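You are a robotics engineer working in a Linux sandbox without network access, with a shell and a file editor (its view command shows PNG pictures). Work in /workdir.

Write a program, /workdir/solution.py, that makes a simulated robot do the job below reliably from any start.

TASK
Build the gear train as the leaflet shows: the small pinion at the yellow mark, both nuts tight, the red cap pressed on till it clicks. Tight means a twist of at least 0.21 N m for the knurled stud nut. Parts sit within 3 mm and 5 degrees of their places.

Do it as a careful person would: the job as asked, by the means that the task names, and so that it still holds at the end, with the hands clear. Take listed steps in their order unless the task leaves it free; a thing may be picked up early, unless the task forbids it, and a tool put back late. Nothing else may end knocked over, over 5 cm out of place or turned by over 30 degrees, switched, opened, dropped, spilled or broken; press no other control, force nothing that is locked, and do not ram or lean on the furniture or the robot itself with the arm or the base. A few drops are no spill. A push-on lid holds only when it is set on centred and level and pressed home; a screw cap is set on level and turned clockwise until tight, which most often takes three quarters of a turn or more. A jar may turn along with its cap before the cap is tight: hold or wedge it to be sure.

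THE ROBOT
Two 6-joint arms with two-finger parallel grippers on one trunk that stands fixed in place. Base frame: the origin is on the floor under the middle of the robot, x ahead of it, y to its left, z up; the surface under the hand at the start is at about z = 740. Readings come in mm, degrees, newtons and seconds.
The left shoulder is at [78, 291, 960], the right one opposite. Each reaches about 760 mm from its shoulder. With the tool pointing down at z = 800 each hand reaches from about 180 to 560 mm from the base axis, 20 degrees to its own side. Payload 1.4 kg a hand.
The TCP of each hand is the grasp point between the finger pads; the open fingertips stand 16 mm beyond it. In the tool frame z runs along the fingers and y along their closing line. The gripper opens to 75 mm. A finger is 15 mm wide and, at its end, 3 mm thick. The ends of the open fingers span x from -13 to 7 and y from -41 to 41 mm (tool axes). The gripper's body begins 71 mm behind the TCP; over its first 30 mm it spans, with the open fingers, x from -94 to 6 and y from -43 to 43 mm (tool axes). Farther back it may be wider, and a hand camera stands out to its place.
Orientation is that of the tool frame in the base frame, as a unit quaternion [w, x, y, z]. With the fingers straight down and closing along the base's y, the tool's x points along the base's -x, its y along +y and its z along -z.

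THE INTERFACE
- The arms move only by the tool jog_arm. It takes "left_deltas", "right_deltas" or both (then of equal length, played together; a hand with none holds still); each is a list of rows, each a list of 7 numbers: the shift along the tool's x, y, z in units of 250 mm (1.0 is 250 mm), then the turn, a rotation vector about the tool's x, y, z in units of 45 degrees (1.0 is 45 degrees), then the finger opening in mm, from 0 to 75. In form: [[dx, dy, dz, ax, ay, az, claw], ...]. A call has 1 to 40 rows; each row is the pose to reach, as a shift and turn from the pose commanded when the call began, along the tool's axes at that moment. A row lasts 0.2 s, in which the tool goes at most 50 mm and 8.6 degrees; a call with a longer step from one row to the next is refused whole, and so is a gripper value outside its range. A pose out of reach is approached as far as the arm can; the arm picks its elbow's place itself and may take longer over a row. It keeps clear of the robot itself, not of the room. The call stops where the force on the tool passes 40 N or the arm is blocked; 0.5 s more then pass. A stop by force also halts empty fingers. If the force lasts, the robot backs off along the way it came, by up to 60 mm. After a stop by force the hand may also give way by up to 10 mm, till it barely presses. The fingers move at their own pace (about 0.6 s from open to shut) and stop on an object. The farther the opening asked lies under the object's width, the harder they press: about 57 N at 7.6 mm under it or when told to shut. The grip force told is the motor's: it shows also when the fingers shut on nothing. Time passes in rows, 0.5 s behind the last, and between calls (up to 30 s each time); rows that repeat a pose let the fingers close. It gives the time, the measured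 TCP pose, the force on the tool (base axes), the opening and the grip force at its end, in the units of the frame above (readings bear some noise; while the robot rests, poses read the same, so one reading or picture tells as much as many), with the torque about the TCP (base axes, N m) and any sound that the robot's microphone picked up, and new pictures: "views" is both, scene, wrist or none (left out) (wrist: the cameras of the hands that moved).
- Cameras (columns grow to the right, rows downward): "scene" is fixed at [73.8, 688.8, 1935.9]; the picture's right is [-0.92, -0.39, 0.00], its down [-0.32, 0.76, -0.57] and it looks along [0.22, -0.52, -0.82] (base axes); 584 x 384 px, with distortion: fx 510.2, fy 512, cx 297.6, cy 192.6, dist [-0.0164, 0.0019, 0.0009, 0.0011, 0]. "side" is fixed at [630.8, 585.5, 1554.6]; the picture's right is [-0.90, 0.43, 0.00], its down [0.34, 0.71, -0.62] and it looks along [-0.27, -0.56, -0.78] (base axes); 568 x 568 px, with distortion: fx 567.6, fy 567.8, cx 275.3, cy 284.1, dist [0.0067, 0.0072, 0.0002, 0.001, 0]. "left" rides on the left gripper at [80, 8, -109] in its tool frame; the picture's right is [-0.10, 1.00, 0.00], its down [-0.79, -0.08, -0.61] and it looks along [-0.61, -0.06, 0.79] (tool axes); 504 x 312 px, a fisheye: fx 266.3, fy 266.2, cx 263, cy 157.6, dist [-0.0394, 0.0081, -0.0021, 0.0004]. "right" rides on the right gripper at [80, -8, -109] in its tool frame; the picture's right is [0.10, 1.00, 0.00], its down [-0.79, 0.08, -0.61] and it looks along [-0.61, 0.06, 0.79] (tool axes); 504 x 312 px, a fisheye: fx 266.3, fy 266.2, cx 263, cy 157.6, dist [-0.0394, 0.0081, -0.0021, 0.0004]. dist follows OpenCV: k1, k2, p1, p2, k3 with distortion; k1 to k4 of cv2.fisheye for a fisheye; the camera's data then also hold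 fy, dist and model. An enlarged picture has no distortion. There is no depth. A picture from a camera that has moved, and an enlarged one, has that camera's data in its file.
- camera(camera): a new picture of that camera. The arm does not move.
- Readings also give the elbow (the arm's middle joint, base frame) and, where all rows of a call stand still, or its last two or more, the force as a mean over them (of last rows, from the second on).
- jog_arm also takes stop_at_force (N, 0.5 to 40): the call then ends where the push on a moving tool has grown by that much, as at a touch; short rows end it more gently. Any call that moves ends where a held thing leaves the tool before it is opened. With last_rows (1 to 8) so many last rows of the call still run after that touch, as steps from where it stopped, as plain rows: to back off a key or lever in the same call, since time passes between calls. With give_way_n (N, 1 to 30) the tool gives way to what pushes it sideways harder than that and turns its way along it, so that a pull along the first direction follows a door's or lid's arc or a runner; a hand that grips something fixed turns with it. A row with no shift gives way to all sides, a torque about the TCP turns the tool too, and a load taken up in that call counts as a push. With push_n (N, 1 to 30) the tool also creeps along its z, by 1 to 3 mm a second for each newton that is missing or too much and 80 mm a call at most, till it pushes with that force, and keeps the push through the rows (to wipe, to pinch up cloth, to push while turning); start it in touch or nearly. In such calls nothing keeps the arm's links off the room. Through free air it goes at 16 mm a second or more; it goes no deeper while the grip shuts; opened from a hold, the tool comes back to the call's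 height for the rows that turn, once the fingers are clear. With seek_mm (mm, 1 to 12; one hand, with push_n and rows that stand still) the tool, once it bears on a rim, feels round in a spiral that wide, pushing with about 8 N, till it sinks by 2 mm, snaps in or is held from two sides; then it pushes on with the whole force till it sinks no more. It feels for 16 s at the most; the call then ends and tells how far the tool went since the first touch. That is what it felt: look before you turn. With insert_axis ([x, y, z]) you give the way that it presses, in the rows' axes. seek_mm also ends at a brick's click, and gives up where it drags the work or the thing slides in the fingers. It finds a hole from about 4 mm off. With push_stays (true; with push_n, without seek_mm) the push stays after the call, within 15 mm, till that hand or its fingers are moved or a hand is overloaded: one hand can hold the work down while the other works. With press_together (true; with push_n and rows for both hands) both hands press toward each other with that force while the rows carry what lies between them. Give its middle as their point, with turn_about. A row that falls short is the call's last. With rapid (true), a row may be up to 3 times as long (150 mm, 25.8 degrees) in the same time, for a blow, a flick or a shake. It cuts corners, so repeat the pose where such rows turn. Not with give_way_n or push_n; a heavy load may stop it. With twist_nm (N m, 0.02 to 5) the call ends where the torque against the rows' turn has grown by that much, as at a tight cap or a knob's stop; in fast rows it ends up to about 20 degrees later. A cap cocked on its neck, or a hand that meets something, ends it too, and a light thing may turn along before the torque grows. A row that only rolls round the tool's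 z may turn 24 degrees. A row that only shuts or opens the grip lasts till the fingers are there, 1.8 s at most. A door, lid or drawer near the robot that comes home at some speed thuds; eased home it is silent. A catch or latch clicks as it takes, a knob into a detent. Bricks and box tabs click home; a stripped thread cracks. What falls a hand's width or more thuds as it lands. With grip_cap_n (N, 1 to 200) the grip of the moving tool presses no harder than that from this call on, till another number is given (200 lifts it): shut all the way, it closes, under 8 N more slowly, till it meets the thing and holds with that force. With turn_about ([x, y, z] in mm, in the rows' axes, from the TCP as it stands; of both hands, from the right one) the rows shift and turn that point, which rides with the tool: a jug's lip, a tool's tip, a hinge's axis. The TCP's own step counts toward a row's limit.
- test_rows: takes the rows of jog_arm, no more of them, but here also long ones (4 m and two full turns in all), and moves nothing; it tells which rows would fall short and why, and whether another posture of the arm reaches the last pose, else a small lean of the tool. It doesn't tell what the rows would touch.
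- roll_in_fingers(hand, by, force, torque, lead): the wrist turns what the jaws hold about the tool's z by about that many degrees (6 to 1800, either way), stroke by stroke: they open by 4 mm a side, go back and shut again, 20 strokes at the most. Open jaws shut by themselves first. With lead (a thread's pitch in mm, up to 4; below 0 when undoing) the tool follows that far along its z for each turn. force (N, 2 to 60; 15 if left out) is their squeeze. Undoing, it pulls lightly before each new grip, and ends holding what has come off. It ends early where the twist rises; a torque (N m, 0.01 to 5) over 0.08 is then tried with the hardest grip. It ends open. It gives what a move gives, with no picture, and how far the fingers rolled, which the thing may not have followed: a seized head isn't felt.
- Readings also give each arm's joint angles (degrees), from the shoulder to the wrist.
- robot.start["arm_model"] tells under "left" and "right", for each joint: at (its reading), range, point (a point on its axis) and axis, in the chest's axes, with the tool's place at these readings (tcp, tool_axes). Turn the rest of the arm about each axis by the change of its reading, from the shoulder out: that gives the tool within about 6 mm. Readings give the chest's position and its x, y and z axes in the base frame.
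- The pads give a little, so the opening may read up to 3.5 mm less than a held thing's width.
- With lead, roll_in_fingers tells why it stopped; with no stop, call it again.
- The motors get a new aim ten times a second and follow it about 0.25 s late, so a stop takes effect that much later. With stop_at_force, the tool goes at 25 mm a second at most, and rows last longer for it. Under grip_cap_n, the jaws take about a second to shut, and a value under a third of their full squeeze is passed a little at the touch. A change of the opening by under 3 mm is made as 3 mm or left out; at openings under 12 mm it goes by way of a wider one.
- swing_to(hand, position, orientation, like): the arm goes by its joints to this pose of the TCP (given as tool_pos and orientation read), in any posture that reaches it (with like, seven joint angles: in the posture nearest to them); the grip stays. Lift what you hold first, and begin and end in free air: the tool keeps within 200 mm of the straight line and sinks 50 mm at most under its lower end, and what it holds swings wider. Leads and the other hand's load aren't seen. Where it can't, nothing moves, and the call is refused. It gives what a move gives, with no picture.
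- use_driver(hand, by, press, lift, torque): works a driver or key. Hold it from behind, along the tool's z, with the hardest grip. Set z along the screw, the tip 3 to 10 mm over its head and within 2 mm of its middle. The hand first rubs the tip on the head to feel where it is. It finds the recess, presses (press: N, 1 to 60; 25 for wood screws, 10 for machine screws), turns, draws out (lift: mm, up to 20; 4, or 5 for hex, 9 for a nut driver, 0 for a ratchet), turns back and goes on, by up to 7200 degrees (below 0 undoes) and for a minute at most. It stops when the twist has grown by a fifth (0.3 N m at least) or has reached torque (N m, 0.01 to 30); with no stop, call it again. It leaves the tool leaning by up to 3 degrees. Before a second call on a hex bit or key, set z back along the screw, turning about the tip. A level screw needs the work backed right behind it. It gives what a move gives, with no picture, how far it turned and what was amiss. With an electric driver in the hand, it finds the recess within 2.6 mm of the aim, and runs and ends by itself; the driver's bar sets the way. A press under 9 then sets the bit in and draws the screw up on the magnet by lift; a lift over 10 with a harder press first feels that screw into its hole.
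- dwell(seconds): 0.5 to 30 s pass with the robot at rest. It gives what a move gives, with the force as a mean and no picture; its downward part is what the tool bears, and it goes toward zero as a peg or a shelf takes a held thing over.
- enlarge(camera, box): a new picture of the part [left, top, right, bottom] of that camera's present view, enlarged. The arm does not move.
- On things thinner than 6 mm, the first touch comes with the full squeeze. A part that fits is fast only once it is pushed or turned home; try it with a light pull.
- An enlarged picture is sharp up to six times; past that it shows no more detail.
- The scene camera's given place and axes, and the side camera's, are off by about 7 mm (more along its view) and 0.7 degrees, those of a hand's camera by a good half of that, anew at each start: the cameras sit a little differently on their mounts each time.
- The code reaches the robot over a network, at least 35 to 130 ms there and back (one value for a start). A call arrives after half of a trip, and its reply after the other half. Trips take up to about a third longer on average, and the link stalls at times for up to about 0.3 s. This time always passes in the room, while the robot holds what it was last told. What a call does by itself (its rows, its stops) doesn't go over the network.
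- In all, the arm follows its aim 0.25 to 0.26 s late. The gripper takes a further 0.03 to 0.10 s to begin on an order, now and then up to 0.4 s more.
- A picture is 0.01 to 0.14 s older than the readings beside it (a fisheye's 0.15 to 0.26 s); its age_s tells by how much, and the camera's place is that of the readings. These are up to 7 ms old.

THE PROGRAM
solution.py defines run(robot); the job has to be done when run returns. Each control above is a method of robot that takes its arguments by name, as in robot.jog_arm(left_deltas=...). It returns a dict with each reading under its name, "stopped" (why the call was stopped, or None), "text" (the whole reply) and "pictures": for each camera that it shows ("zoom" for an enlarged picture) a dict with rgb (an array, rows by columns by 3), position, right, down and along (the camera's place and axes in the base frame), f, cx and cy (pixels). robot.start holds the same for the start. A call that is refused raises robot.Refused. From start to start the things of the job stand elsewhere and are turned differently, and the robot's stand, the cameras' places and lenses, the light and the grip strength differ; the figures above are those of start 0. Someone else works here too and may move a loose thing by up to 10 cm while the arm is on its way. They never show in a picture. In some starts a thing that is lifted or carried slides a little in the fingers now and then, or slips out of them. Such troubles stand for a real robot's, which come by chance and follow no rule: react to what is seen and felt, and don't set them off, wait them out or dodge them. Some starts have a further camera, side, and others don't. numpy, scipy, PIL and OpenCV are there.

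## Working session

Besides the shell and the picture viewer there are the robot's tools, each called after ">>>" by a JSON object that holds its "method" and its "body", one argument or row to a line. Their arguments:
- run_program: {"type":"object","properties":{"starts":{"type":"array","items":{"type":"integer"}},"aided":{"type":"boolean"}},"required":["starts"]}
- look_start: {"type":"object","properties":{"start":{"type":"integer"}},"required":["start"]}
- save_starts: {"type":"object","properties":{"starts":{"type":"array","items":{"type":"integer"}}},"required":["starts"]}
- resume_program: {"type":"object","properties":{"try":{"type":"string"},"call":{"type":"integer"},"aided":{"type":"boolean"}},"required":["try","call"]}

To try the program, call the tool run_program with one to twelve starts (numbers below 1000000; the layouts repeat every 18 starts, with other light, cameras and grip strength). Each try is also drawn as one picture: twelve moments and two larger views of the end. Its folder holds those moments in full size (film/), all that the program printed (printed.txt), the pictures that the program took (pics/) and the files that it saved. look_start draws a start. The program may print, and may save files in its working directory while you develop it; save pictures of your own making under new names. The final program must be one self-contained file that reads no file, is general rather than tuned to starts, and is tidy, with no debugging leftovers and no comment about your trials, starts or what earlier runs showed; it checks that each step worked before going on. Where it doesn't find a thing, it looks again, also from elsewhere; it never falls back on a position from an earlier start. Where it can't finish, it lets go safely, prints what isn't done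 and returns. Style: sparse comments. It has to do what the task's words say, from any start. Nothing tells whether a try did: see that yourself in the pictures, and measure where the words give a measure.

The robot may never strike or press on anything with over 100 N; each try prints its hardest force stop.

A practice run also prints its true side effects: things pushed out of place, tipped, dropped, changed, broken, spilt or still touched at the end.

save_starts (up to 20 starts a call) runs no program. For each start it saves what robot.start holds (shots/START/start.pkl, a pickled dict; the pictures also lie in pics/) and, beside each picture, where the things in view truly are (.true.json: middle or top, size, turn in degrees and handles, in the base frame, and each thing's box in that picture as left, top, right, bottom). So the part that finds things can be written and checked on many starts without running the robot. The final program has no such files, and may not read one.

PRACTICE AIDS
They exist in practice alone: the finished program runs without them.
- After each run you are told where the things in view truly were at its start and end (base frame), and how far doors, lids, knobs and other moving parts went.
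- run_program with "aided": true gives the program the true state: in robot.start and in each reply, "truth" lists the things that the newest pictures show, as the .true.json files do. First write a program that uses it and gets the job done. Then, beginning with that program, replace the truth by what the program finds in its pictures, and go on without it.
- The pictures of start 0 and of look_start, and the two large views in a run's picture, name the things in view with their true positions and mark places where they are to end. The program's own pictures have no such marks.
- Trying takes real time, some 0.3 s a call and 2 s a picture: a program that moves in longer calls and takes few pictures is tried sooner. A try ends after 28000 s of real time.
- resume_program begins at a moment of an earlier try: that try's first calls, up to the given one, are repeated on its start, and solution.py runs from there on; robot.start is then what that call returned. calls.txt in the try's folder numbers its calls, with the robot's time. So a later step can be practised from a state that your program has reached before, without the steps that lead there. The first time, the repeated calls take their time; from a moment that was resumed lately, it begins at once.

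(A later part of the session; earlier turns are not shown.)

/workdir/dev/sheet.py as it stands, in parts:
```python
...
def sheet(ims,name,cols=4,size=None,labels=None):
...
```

```bash
cd /workdir; ls; ls dev runs; cat dev/base.py; cat dev/kin.py
```

```text
dev
pics
runs
shots
solution.py
start0
dev:
ba0.pkl
ba0.py
base.py
cal0.py
cal1.py
ex2.py
ex3.py
ex4.py
ex5.py
ex6.py
fit0.py
kin.py
sheet.py

runs:
002_start17
003_start17
004_start17
005_start17
006_start17
007_start17
007_start4
008_start17
008_start4
008_start9
009_start4
010_start18
010_start19
010_start20
010_start21
010_start23
010_start24
010_start25
010_start26
010_start27
010_start29
010_start30
010_start31
import numpy as np, cv2, pickle, time
from scipy.spatial.transform import Rotation as Rot
np.set_printoptions(precision=2,suppress=True,linewidth=160)
def rv(v): return Rot.from_rotvec(np.asarray(v,float)).as_matrix()
def vr(R): return Rot.from_matrix(R).as_rotvec()
def qR(q): return Rot.from_quat([q[1],q[2],q[3],q[0]]).as_matrix()
DOWN=np.diag([-1.,1,-1])
def toolR(yaw,tilt=0):
    return rv([0,0,np.radians(yaw)])@rv([0,-np.radians(tilt),0])@DOWN
LOG=[]
class A:
    def __init__(s,robot,n):
        s.r=robot;s.n=n;s.upd(robot.start);s.cp=s.p.copy();s.cR=s.R.copy();s.g=75
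    def upd(s,r):
        s.last=r
        s.p=np.array(r[s.n+'_tool_pos']);s.R=qR(r[s.n+'_orientation']);s.q=np.array(r[s.n+'_joint angles']);s.f=np.array(r[s.n+'_ft_force']);s.w=r[s.n+'_grip_width'];s.t=np.array(r[s.n+'_torque'])
    def rows(s,poses,**k):
        rows=[list(s.cR.T@(p-s.cp)/250)+list(vr(s.cR.T@R)/np.radians(45))+[g] for p,R,g in poses]
        r=s.r.jog_arm(**{s.n+'_deltas':[[float(x) for x in w] for w in rows]},**k)
        s.cp,s.cR,s.g=poses[-1][0].copy(),poses[-1][1].copy(),poses[-1][2]
        s.upd(r)
        LOG.append(dict(kind='move',arm=s.n,cp=s.cp,cR=s.cR,r={a:b for a,b in r.items() if a!='pictures'}))
        s.extra=[l for l in r['text'].split('\n') if not any(l.startswith(k) for k in ['time','left_','right_','chest','left joints','right joints'])]
        if r['stopped'] or 'out of reach' in r['text']:
            print('STOP',r['stopped'],s.extra);s.cp,s.cR=s.p.copy(),s.R.copy()
        return r
    def go(s,p,R=None,g=None,step=35,hold=1,**k):
        p=np.array(p,float);R=s.cR if R is None else R;g=s.g if g is None else g
        w=vr(s.cR.T@R)
        n=int(max(1,np.ceil(np.linalg.norm(p-s.cp)/step),np.ceil(np.degrees(np.linalg.norm(w))/7)))
        poses=[(s.cp+(p-s.cp)*i/n,s.cR@rv(w*i/n),g) for i in range(1,n+1)]+[(p,R,g)]*hold
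        while poses:
            r=s.rows(poses[:40],**k);poses=poses[40:]
        return r
    def swing(s,p,R):
        q=Rot.from_matrix(R).as_quat()
        try: r=s.r.swing_to(hand=s.n,position=[float(x) for x in p],orientation=[float(q[i]) for i in (3,0,1,2)])
        except s.r.Refused as e: print('refused',p,e);return None
        s.cp,s.cR=np.array(p,float),R.copy();s.upd(r)
        LOG.append(dict(kind='move',arm=s.n,cp=s.cp,cR=s.cR,r={a:b for a,b in r.items() if a!='pictures'}))
        if r['stopped']: print('STOP',r['stopped'])
        return r
    def show(s,tag=''):
        print(tag,s.n,'t',s.last['time'],'cmd',s.cp,'err',s.p-s.cp,'rot',np.degrees(vr(s.R@s.cR.T)),'q',s.q,'f',s.f,'tq',s.t,'w',s.w)
    def pic(s,tag=''):
        r=s.r.camera(camera=s.n)
        LOG.append(dict(kind='pic',tag=tag,arm=s.n,p=s.p,R=s.R,q=s.q,w=s.w,pic=r['pictures'][s.n],truth=r.get('truth')))
        s.cam=r['pictures'][s.n]
        return s.cam
    def zoom(s,box,tag=''):
        box=np.clip(box,0,[504,312,504,312]);r=s.r.enlarge(camera=s.n,box=[int(round(b)) for b in box])
        LOG.append(dict(kind='zoom',tag=tag,arm=s.n,p=s.p,R=s.R,q=s.q,w=s.w,box=box,pic=r['pictures']['zoom'],truth=r.get('truth')))
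        return r['pictures']['zoom']
def save(): pickle.dump(LOG,open('log.pkl','wb'))
def proj(c,P):
    d=np.atleast_2d(P)-c['position'];x=d@c['right'];y=d@c['down'];z=d@c['along']
    if c.get('model')=='fisheye':
        r=np.hypot(x,y)+1e-9;t=np.arctan2(r,z);k=c['dist'];td=t*(1+k[0]*t**2+k[1]*t**4+k[2]*t**6+k[3]*t**8)
        a,b=x/r*td,y/r*td
    else: a,b=x/z,y/z
    return np.c_[c['f']*a+c['cx'],c.get('fy',c['f'])*b+c['cy']]
SIDE={'left':-1,'right':1}
LO=np.radians([-148,-88,2,-88,-88,-118]);HI=np.radians([148,118,175,88,88,118])
def canon(n,q):
    s=SIDE[n];return np.radians([s*q[0],q[1],q[3],q[4],s*(q[5]-90),s*q[6]])
def Rx(a): c,s=np.cos(a),np.sin(a);return np.array([[1,0,0],[0,c,-s],[0,s,c]])
def Ry(a): c,s=np.cos(a),np.sin(a);return np.array([[c,0,s],[0,1,0],[-s,0,c]])
def Rz(a): c,s=np.cos(a),np.sin(a);return np.array([[c,-s,0],[s,c,0],[0,0,1]])
def fk(n,q):
    p=np.array([60.,-300*SIDE[n],960]);R=Rz(q[0]);p=p+R@[20,0,0]
    R=R@Ry(q[1]);p=p+R@[0,0,264]
    R=R@Ry(q[2]);p=p+R@[-60,0,245]
    R=R@Ry(q[3]);p=p+R@[0,0,74]
    R=R@Rx(q[4])@Rz(q[5]);p=p+R@[44,0,166.3]
    return p,R
def ik(n,p,R):
    w=np.asarray(p,float)-R@[44,0,166.3]-[60.,-300*SIDE[n],960]
    q1=np.arctan2(w[1],w[0]);M=Rz(-q1)@R;w=Rz(-q1)@w
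    pitch=np.arctan2(M[0,2],M[2,2])%(2*np.pi);N=Ry(-pitch)@M
    q6=np.arctan2(-N[1,2],N[2,2]);q7=np.arctan2(-N[0,1],N[0,0])
    x,z=w[0]-20-74*np.sin(pitch),w[2]-74*np.cos(pitch)
    a,b,off=264.,np.hypot(60,245),np.arctan2(60,245)
    c=(x*x+z*z-a*a-b*b)/(2*a*b)
    if abs(c)>1: return None
    e=np.arccos(c);q2=np.arctan2(x,z)-np.arctan2(b*np.sin(e),a+b*np.cos(e));q4=e+off
    return np.array([q1,q2,q4,pitch-q2-q4,q6,q7])
def ok(q,m=2): return q is not None and np.all(q>LO+np.radians(m)) and np.all(q<HI-np.radians(m)) and q[2]>np.radians(22)
```

```bash
cd /workdir; cat dev/fit0.py; cat dev/ex6.py; cat dev/sheet.py; cat dev/cal1.py
```

```text
import sys; sys.path.insert(0,'dev')
from base import *;from sheet import sheet
exec(open('dev/kin.py').read())
def unit(v): return v/np.linalg.norm(v,axis=-1,keepdims=True)
def camR(pic):
    M=np.c_[pic['right'],pic['down'],pic['along']];U,_,V=np.linalg.svd(M);return U@V
def pj(pic,X):
    if pic.get('model')=='fisheye':
        r=np.hypot(X[:,0],X[:,1])+1e-9;t=np.arctan2(r,X[:,2]);k=pic['dist'];s=t*(1+k[0]*t**2+k[1]*t**4+k[2]*t**6+k[3]*t**8)/r
    else: s=1/np.maximum(X[:,2],1)
    return np.c_[pic['f']*X[:,0]*s+pic['cx'],pic.get('fy',pic['f'])*X[:,1]*s+pic['cy']]
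G0=dict(H=18,r=4,rb=4,W=52,L=115,my0=88,my1=108,mx0=-20,mx1=20,sy0=52,sy1=0,sy2=-52,sx=0,sr=5,h0=88,h1=82,ch=1.2)
def plate_edges(eye,g,side=None):
    # returns points, outward dirs, tangents, kind
    P=[];T=[];N=[];K=[]
    def add(p,t,n,k):
        P.append(p);T.append(np.broadcast_to(t,p.shape));N.append(np.broadcast_to(n,p.shape));K.append(np.full(len(p),k))
    e0=eye if side is None else side
    for ax,half,other,n in ((0,g['W'],105,40),(1,g['L'],42,18)):
        for s in (-1,1):
            o=np.zeros(3);o[ax]=s;t=np.zeros(3);t[1-ax]=1
            near=e0@o>(52,115)[ax]
            r=g['rb'] if near else g['r']
            c=o*(half-r)+[0,0,r if near else g['H']-r]
            m=unit(np.cross(t,c-eye));m*=np.sign(m@o)
            add(c+m*r+np.linspace(-other,other,n)[:,None]*t,t,m,1 if near else 0)
    u=np.linspace(.12,.88,8)[:,None]
    cs=np.array([[g['mx0'],g['my0'],g['H']],[g['mx1'],g['my0'],g['H']],[g['mx1'],g['my1'],g['H']],[g['mx0'],g['my1'],g['H']]])
    for i in range(4):
        t=unit(cs[(i+1)%4]-cs[i]);add(cs[i]+u*(cs[(i+1)%4]-cs[i]),t,np.cross([0,0,1],t),2)
    for i in range(3):
        c=np.array([g['sx'],g['sy%d'%i],0]);h=g['h1'] if i==1 else g['h0']
        v=(eye-c)*[1,1,0];d=np.linalg.norm(v);v/=d;w=np.cross([0,0,1],v);a=min(g['sr']/d,.9)
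        for s in (-1,1):
            m=v*a+s*w*np.sqrt(1-a*a)
            add(c+m*g['sr']+np.linspace(30,(86,80,86)[i]-3,10)[:,None]*[0,0,1],np.array([0,0,1.]),m,3)
        an=np.linspace(0,2*np.pi,14,endpoint=False);m=np.c_[np.cos(an),np.sin(an),0*an]
        add(c+m*(g['sr']-g['ch'])+[0,0,h],np.cross([0,0,1],m),m,4)
    return np.vstack(P),np.vstack(T),np.vstack(N),np.concatenate(K)
def measure(pic,Rc,pc,g,rng,kinds):
    P,T,N,K=plate_edges(pc,g)
    f=lambda X:pj(pic,(X-pc)@Rc)
    u=f(P);t=unit(f(P+T*.1)-u);n=np.c_[-t[:,1],t[:,0]];n*=np.sign(((f(P+N*.1)-u)*n).sum(1))[:,None]
    sig=max(.7,rng/10)
    im=cv2.GaussianBlur(pic['rgb'].astype(np.float32),(0,0),sig)
    st=max(.5,rng/16);s=np.arange(-rng-st,rng+st*1.5,st)
    acc=0
    for o in (-1.5,0,1.5):
        xy=(u[:,None]+s[None,:,None]*n[:,None]+o*t[:,None]).astype(np.float32)
        acc=acc+cv2.remap(im,xy[...,0],xy[...,1],cv2.INTER_LINEAR,borderMode=cv2.BORDER_REPLICATE)/3
    d=(acc[:,2:]-acc[:,:-2])/(2*st)*sig
    gr=d[...,0]-d[...,1]
    resp=np.where((K>=3)[:,None],np.linalg.norm(d,axis=2)*1.0,gr)
    s=s[1:-1]
    i=np.argmax((resp*np.exp(-.5*(s/rng)**2))[:,1:-1],1)+1;ar=np.arange(len(i))
    a,b,c=resp[ar,i-1],resp[ar,i],resp[ar,i+1]
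    off=s[i]+st*np.clip((a-c)/(2*(a-2*b+c)-1e-6),-1,1)
    H,W=im.shape[:2]
    dark=(acc[ar,np.minimum(i+1+int(3*sig/st),len(s))].max(1)<55)&(K!=1)
    good=(b>np.where(K>=3,4,6))&(b>=a)&(b>=c)&(u>3).all(1)&(u<[W-4,H-4]).all(1)&np.isin(K,kinds)&~dark
    return u+off[:,None]*n,n,good,K
WK=np.array([1,.4,1.5,.6,.6])
def solve(pic,Rc,pc,g,sched=((70,[0,1,2]),(50,[0,1,2]),(30,[0,1,2]),(20,[0,1,2]),(10,[0,1,2]),(6,[0,1,2]),(4,[0,1,2,3,4]),(2.5,[0,1,2,3,4]),(2.5,[0,1,2,3,4]))):
    R0,p0=Rc,pc;x=np.zeros(6)
    for rng,kinds in sched:
        m,n,good,K=measure(pic,Rc,pc,g,rng,kinds)
        P=plate_edges(pc,g)[0]
        res=lambda x:((pj(pic,(P-p0-x[3:])@(rv(x[:3])@R0))-m)*n).sum(1)
        for it in range(5):
            r=res(x);J=np.array([(res(x+e*1e-4)-r)/1e-4 for e in np.eye(6)]).T
            sc=max(.4,rng/5)*(3 if it<2 else 1);w=good*WK[K]**2/(1+(r/sc)**2)**2/sc**2
            Pi=np.diag(1/np.array([.08]*3+[15]*3)**2)*4
            x=x-np.linalg.solve(J.T@(J*w[:,None])+Pi,J.T@(w*r)+Pi@x)
        Rc,pc=rv(x[:3])@R0,p0+x[3:]
    return Rc,pc,(m,n,good,K,res(x))
def draw(pic,Rc,pc,g,obs=None,k=1):
    im=cv2.resize(pic['rgb'],None,fx=k,fy=k,interpolation=cv2.INTER_CUBIC);P=plate_edges(pc,g)[0];u=(pj(pic,(P-pc)@Rc)+.5)*k-.5
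    for i,p in enumerate(u):
        if np.abs(p).max()<3000: cv2.circle(im,tuple(int(v*16) for v in p),16,(255,0,0) if obs is None or not obs[2][i] else ((0,255,255) if abs(obs[4][i])<1 else (255,0,255)),-1,cv2.LINE_AA,4)
    return im
def load(run):
    L=pickle.load(open(f'runs/{run}/log.pkl','rb'));C=L[0]['C']*[1,1,0]+[0,0,740]
    return [e for e in L if e['kind']=='zoom' and e['tag']!='home'],C,L
if __name__=='__main__':
    Z,C,L=load('007_start17');ims=[]
    for e in Z[:3]+Z[39:42]:
        pic=e['pic'];R0,p0=camR(pic),pic['position']-C
        Rc,pc,obs=solve(pic,R0,p0,G0)
        print(pc-p0,np.degrees(vr(Rc@R0.T)),obs[2].sum(),np.median(np.abs(obs[4][obs[2]])))
        ims.append(draw(pic,Rc,pc,G0,obs))
    sheet(ims,'pics/a.png',3)
CAM={'left':np.array([80,8,-109.]),'right':np.array([80,-8,-109.])}
def fish(cam,a,b):
    r=np.hypot(a,b)+1e-9;t=np.arctan(r);k=cam['dist'];s=t*(1+k[0]*t**2+k[1]*t**4+k[2]*t**6+k[3]*t**8)/r
    return np.array([cam['f']*a*s+cam['cx'],cam['fy']*b*s+cam['cy']])
def shot(a,ca,cb,h,tag):
    cam=a.r.start['pictures'][a.n]
    u0,u1=fish(cam,ca-h,cb),fish(cam,ca+h,cb);v=np.clip((u0[1]+u1[1])/2,8,304)
    z=a.zoom([u0[0],v-8,u1[0],v+8],tag);LOG[-1]['want']=(ca,cb,h)
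def aim(a,P,h,tag):
    cam=a.r.start['pictures'][a.n];R0=qR(a.r.start[a.n+'_orientation'])
    he=R0.T@np.c_[cam['right'],cam['down'],cam['along']]
    X=(np.array(P)-a.p-a.R@CAM[a.n])@(a.R@he)
    shot(a,X[0]/X[2],X[1]/X[2],max(h/X[2],.17),tag);LOG[-1]['P']=P
def run(robot):
    th=robot.start['truth'];C=[np.array(t['centre']) for t in th if 'quad' in t['name']][0]
    rng=np.random.default_rng(int(abs(robot.start['left_tool_pos'][0]*10)))
    LOG.append(dict(kind='start',C=C,truth=th))
    arms=[A(robot,'left'),A(robot,'right')]
    park=lambda a:a.swing([290,-400*SIDE[a.n],950],toolR(0))
    for a in arms: park(a)
    for a in arms:
        s=-SIDE[a.n];sh=np.array([60,300*s])
        for p,tilt in (([330,340*s,950],0),([490,340*s,940],25),([490,110*s,940],25),([330,100*s,950],0)):
            if a.swing(p,toolR(0,tilt)) is None: continue
            shot(a,0,-.45,.62,'survey')
            if p[1]==340*s and tilt==0:
                shot(a,0,-.1,.4,'fingers');a.go(a.cp,g=20,hold=3);shot(a,0,-.05,.2,'fingers');a.go(a.cp,g=75,hold=3)
        k=0
        for it in range(300):
            if k>=6: break
            tilt=rng.uniform(0,35);side=rng.uniform(-10,10)
            yaw=np.degrees(np.arctan2(*(C[:2]-sh)[::-1]))+rng.uniform(-50,50)
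            R=toolR(yaw,tilt)@Rx(np.radians(side))
            if k<3: p=np.array([C[0],C[1],770])-R@(CAM[a.n]+np.array([-.25,0,.97])*rng.uniform(250,320))
            else: p=np.array([C[0],C[1]+52*(k-4),rng.uniform(855,875)])
            q=ik(a.n,p,R)
            if not ok(q,5) or p[2]<855 or (p+R@CAM[a.n])[2]<880 or (p+R@CAM[a.n])[0]<200: continue
            if a.swing(p,R) is None: continue
            k+=1;aim(a,[C[0],C[1],775],140,'plate')
        a.go([*a.cp[:2],max(a.cp[2],880)])
        for t in th:
            P=np.array(t['centre'])
            if 'quad' in t['name'] or t['size'][0]>200 or t['name'] in('leaflet',) or 'tin' in t['name'] or 'box' in t['name'] or t['size'][2]>50: continue
            if np.linalg.norm(P[:2]-sh)>np.linalg.norm(P[:2]+sh*[-1,1]): continue
            for it in range(200):
                tilt=rng.uniform(-5,25 if it<100 else 42);yaw=np.degrees(np.arctan2(*(P[:2]-sh)[::-1]))+rng.uniform(-30,30)
                R=toolR(yaw,tilt);p=np.array([*P[:2],rng.uniform(815,840)])-R[:,0]*-rng.uniform(5,45)*[1,1,0]
                c=p+R@CAM[a.n]
                near=lambda x:abs(x[0]-C[0])<70 and abs(x[1]-C[1])<125
                if near(p): p[2]=862;c=p+R@CAM[a.n]
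                if ok(ik(a.n,p,R),4) and ok(ik(a.n,[*p[:2],885],R),4) and c[2]>865 and (c[0]>200 or it>150): break
            else: continue
            if a.swing([*p[:2],885],R) is None: continue
            if a.swing(p,R) is None: continue
            aim(a,P,t['size'][0]*.5+25,t['name'])
            a.swing([*p[:2],885],R)
        park(a)
    for e in LOG:
        if 'pic' in e: e['pic']['rgb']=cv2.imencode('.png',e['pic']['rgb'])[1]
    save()
import cv2,numpy as np
def sheet(ims,name,cols=4,size=None,labels=None):
    out=[]
    for i,im in enumerate(ims):
        im=np.ascontiguousarray(im)
        if im.ndim==2: im=cv2.cvtColor(im,cv2.COLOR_GRAY2RGB)
        if size: 
            k=size/im.shape[1]; im=cv2.resize(im,None,fx=k,fy=k,interpolation=cv2.INTER_AREA if k<1 else cv2.INTER_CUBIC)
        im=im[:,:,::-1].copy()
        if labels: cv2.putText(im,str(labels[i]),(4,16),0,0.5,(0,255,255),1,cv2.LINE_AA)
        out.append(im)
    H=max(o.shape[0] for o in out);W=max(o.shape[1] for o in out)
    rows=(len(out)+cols-1)//cols
    S=np.zeros((rows*H,cols*W,3),np.uint8)
    for i,o in enumerate(out): S[i//cols*H:i//cols*H+o.shape[0],i%cols*W:i%cols*W+o.shape[1]]=o
    cv2.imwrite(name,S)
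from fit0 import *
from scipy.optimize import least_squares
exec(open('dev/cal0.py').read().split("for run in")[0].split("import least_squares")[1])
for run in ['007_start17','007_start4']:
  L=pickle.load(open(f'runs/{run}/log.pkl','rb'))
  for n in ['left','right']:
    W=[v for v in V if v['run']==run and v['e']['arm']==n]
    he=Rot.from_matrix([v['e']['R'].T@camR(v['e']['pic']) for v in W]).mean().as_matrix();hp=np.mean([v['e']['R'].T@(v['e']['pic']['position']-v['e']['p']) for v in W],0)
    mv=[e for e in L if e['kind']=='move' and e['arm']==n]
    for v in W:
        Rt=camR(v['e']['pic'])@he.T;v['q']=ik(n,v['e']['pic']['position']-Rt@hp,Rt);v['g']=grav(n,v['q'])
        e=[e for e in mv if np.allclose(e['r'][n+'_tool_pos'],v['e']['p'])][-1]
        v['lag']=ik(n,e['cp'],e['cR'])-v['q']
    for i,v in enumerate(W): v['dir']=np.sign(v['q']-W[i-1]['q']) if i else np.zeros(6)
    qm=np.mean([v['q'] for v in W],0)
    feats={'grav':lambda v:v['g']*.1,'lin':lambda v:v['q']-qm,'quad':lambda v:(v['q']-qm)**2,'dir':lambda v:v['dir']*.3,'s2':lambda v:np.sin(2*v['q']),'c2':lambda v:np.cos(2*v['q']),'s3':lambda v:np.sin(3*v['q']),'c3':lambda v:np.cos(3*v['q']),'sg':lambda v:np.tanh(v['g']*20)*.3}
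    def err(x,v,fs):
        q=v['q']+x[:6]*.01
        for i,f in enumerate(fs): q=q+x[15+6*i:21+6*i]*.01*feats[f](v)
        p,R=fk(n,q)
        R,p=R@rv(x[6:9]*.01)@he,p+R@(hp+x[9:12])-v['C']-[x[12],x[13],x[14]+4]
        return np.r_[vr(v['R']@R.T),v['p']-p]
    LC=[np.linalg.cholesky(np.linalg.inv(v['cov']+np.diag(np.array([.001]*3+[.3]*3)**2))) for v in W]
    for fs in (['lin'],['dir'],['lin','dir'],['lin','dir','grav'],['lin','dir','quad'],['lin','dir','sg'],['lin','dir','quad','grav','s3','c3']):
        def res(x): return np.r_[np.concatenate([Lc.T@err(x,v,fs) for v,Lc in zip(W[:24],LC)]),x/np.r_[[5]*6,[.5]*3,[4]*3,[.5]*3,[3]*6*len(fs)]]
        o=least_squares(res,np.zeros(15+6*len(fs)),loss='soft_l1',f_scale=2);x=o.x
        D=np.array([err(x,v,fs) for v in W]);D[:,:3]*=57.3
        print(run,n,fs,'cost %.0f'%o.cost,'med',np.median(np.abs(D[:24]),0))
        if fs==['lin','dir','grav']: print('      off',x[:6]*.573,'he',x[6:9]*.573,x[9:12],'pl',x[12:15],'\n     ',*[x[15+6*i:21+6*i]*.573 for i in range(len(fs))])
```

View /workdir/start0/pics/000_scene.png

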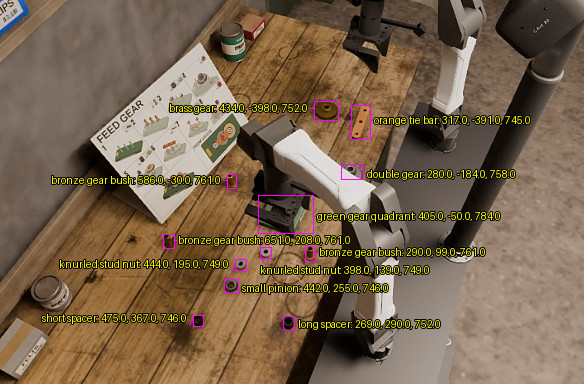

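```bash
cd /workdir; cat > dev/data.py <<'E'
import pickle,cv2,numpy as np,glob
RUNS=sorted(glob.glob('/workdir/runs/010_start*'))
def load(run):
    L=pickle.load(open(run+'/log.pkl','rb'))
    for e in L:
        if 'pic' in e and e['pic']['rgb'].ndim<3: e['pic']['rgb']=cv2.imdecode(e['pic']['rgb'],1)
    return L
E
python -c "
import sys;sys.path.insert(0,'dev')
from data import *;from sheet import sheet
L=load(RUNS[0])
for t in L[0]['truth']: print(t)
Z=[e for e in L if e['kind']=='zoom']
print([(e['tag'],e['arm'][0],round(e['pic']['f'])) for e in Z])
S=[e for e in Z if e['tag']=='survey']
sheet([e['pic']['rgb'] for e in S],'pics/a.png',4,400)
"
```

```text
{'name': 'bronze gear bush', 'centre': [651.0, 208.0, 761.0], 'size': [26.0, 26.0, 42.0], 'yaw': -5.0, 'tilt': 0, 'foot_top_z': [740.0, 782.0]}
{'name': 'bronze gear bush', 'centre': [290.0, 99.0, 761.0], 'size': [26.0, 26.0, 42.0], 'yaw': 170.0, 'tilt': 0, 'foot_top_z': [740.0, 782.0]}
{'name': 'bronze gear bush', 'centre': [586.0, -30.0, 761.0], 'size': [26.0, 26.0, 42.0], 'yaw': -147.0, 'tilt': 0, 'foot_top_z': [740.0, 782.0]}
{'name': 'small pinion', 'centre': [442.0, 255.0, 746.0], 'size': [36.0, 36.0, 12.0], 'yaw': 151.0, 'tilt': 0, 'foot_top_z': [740.0, 752.0]}
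{'name': 'short spacer', 'centre': [475.0, 367.0, 746.0], 'size': [25.0, 25.0, 13.0], 'yaw': 38.0, 'tilt': 0, 'foot_top_z': [740.0, 753.0]}
{'name': 'long spacer', 'centre': [269.0, 290.0, 752.0], 'size': [25.0, 25.0, 25.0], 'yaw': -169.0, 'tilt': 0, 'foot_top_z': [740.0, 765.0]}
{'name': 'double gear', 'centre': [280.0, -184.0, 758.0], 'size': [76.0, 76.0, 37.0], 'yaw': -4.0, 'tilt': 0, 'foot_top_z': [740.0, 777.0]}
{'name': 'brass gear', 'centre': [434.0, -398.0, 752.0], 'size': [76.0, 76.0, 24.0], 'yaw': -122.0, 'tilt': 0, 'foot_top_z': [740.0, 764.0]}
{'name': 'orange tie bar', 'centre': [317.0, -391.0, 745.0], 'size': [136.0, 28.0, 10.0], 'yaw': 94.0, 'tilt': 0, 'foot_top_z': [740.0, 750.0]}
{'name': 'knurled stud nut', 'centre': [444.0, 195.0, 749.0], 'size': [28.0, 28.0, 18.0], 'yaw': -113.0, 'tilt': 0, 'foot_top_z': [740.0, 758.0]}
{'name': 'knurled stud nut', 'centre': [398.0, 139.0, 749.0], 'size': [28.0, 28.0, 18.0], 'yaw': 160.0, 'tilt': 0, 'foot_top_z': [740.0, 758.0]}
{'name': 'red dust cap', 'centre': [503.0, -255.0, 748.0], 'size': [19.0, 19.0, 16.0], 'yaw': -89.0, 'tilt': 0, 'foot_top_z': [740.0, 756.0]}
{'name': 'green gear quadrant', 'centre': [405.0, -50.0, 784.0], 'size': [230.0, 104.0, 88.0], 'yaw': -90.0, 'tilt': 0, 'foot_top_z': [740.0, 828.0]}
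[('survey', 'l', 401), ('fingers', 'l', 632), ('fingers', 'l', 1268), ('survey', 'l', 401), ('survey', 'l', 401), ('survey', 'l', 401), ('plate', 'l', 438), ('plate', 'l', 409), ('plate', 'l', 425), ('plate', 'l', 294), ('plate', 'l', 329), ('plate', 'l', 426), ('bronze gear bush', 'l', 1323), ('bronze gear bush', 'l', 1352), ('small pinion', 'l', 1367), ('short spacer', 'l', 1371), ('long spacer', 'l', 1382), ('knurled stud nut', 'l', 1457), ('knurled stud nut', 'l', 1329), ('survey', 'r', 401), ('fingers', 'r', 632), ('fingers', 'r', 1268), ('survey', 'r', 401), ('survey', 'r', 401), ('survey', 'r', 401), ('plate', 'r', 454), ('plate', 'r', 421), ('plate', 'r', 423), ('plate', 'r', 341), ('plate', 'r', 376), ('plate', 'r', 264), ('bronze gear bush', 'r', 1358), ('double gear', 'r', 786), ('brass gear', 'r', 769), ('orange tie bar', 'r', 549), ('red dust cap', 'r', 1365)]
```

View /workdir/pics/a.png

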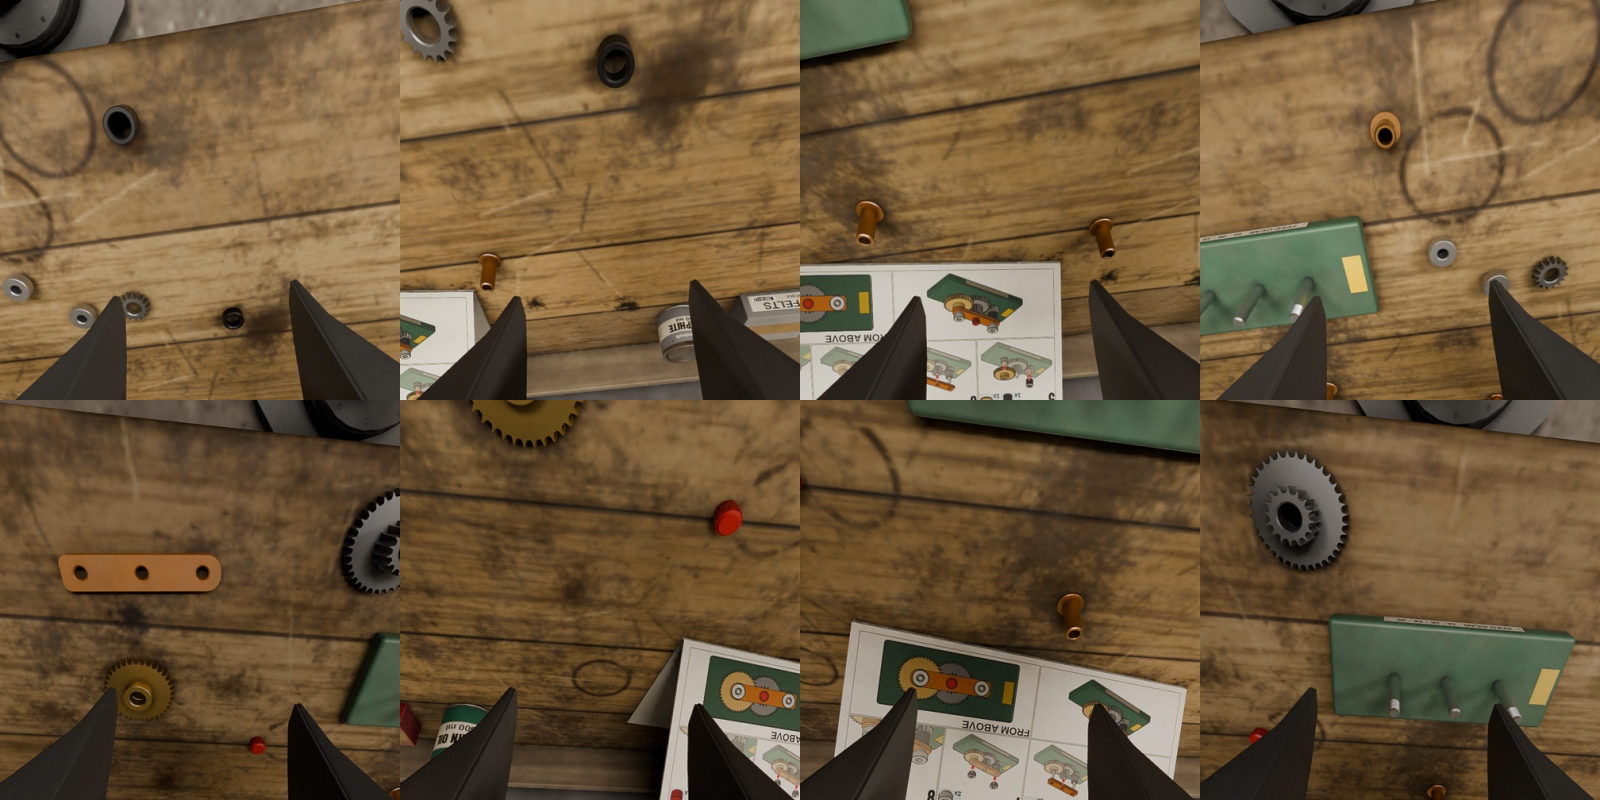

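```bash
cd /workdir; python -c "
import sys;sys.path.insert(0,'dev')
from data import *;from sheet import sheet
ims=[];lab=[]
for r in RUNS[1:]:
  L=load(r)
  S=[e for e in L if e['kind']=='zoom' and e['tag']=='survey']
  for i in (0,3,4,7):
    if i<len(S): ims.append(S[i]['pic']['rgb']);lab.append(r[-2:]+' %d'%i)
sheet(ims,'pics/a.png',8,240,lab)
"
```

```text
(no output)
```

View /workdir/pics/a.png

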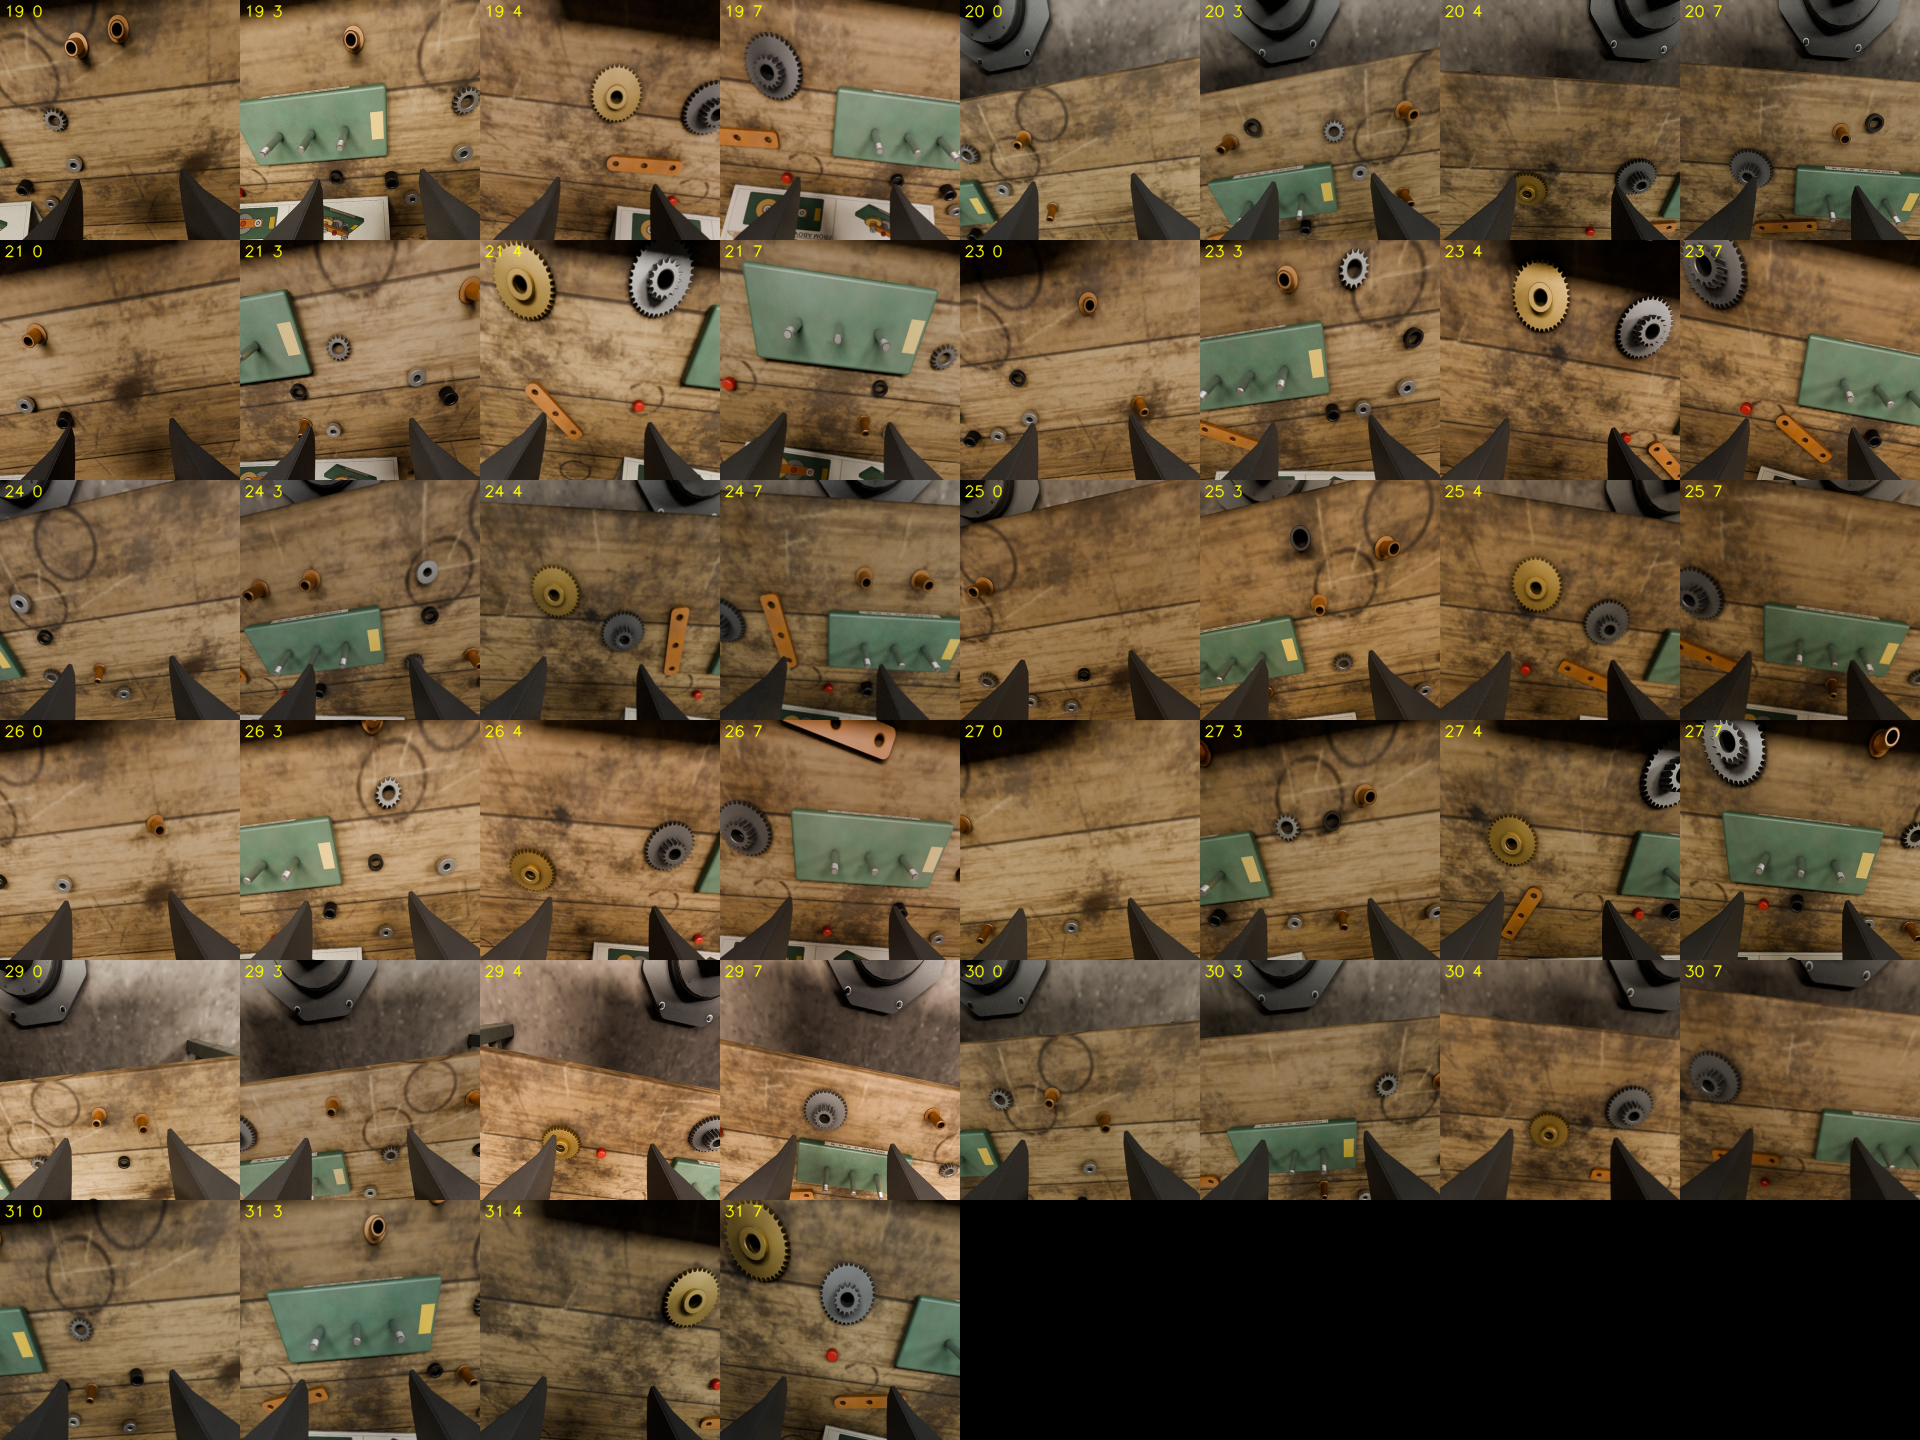

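```bash
cd /workdir; python -c "
import sys;sys.path.insert(0,'dev')
from data import *;from sheet import sheet
ims=[];lab=[]
for r in RUNS[:3]:
  L=load(r)
  S=[e for e in L if e['kind']=='zoom' and e['tag']=='fingers']
  for e in S: ims.append((255*(e['pic']['rgb']/255.)**.7).astype(np.uint8));lab.append(r[-2:]+' %s %.1f'%(e['arm'],e['w']))
sheet(ims,'pics/a.png',4,440,lab)
"
```

```text
(no output)
```

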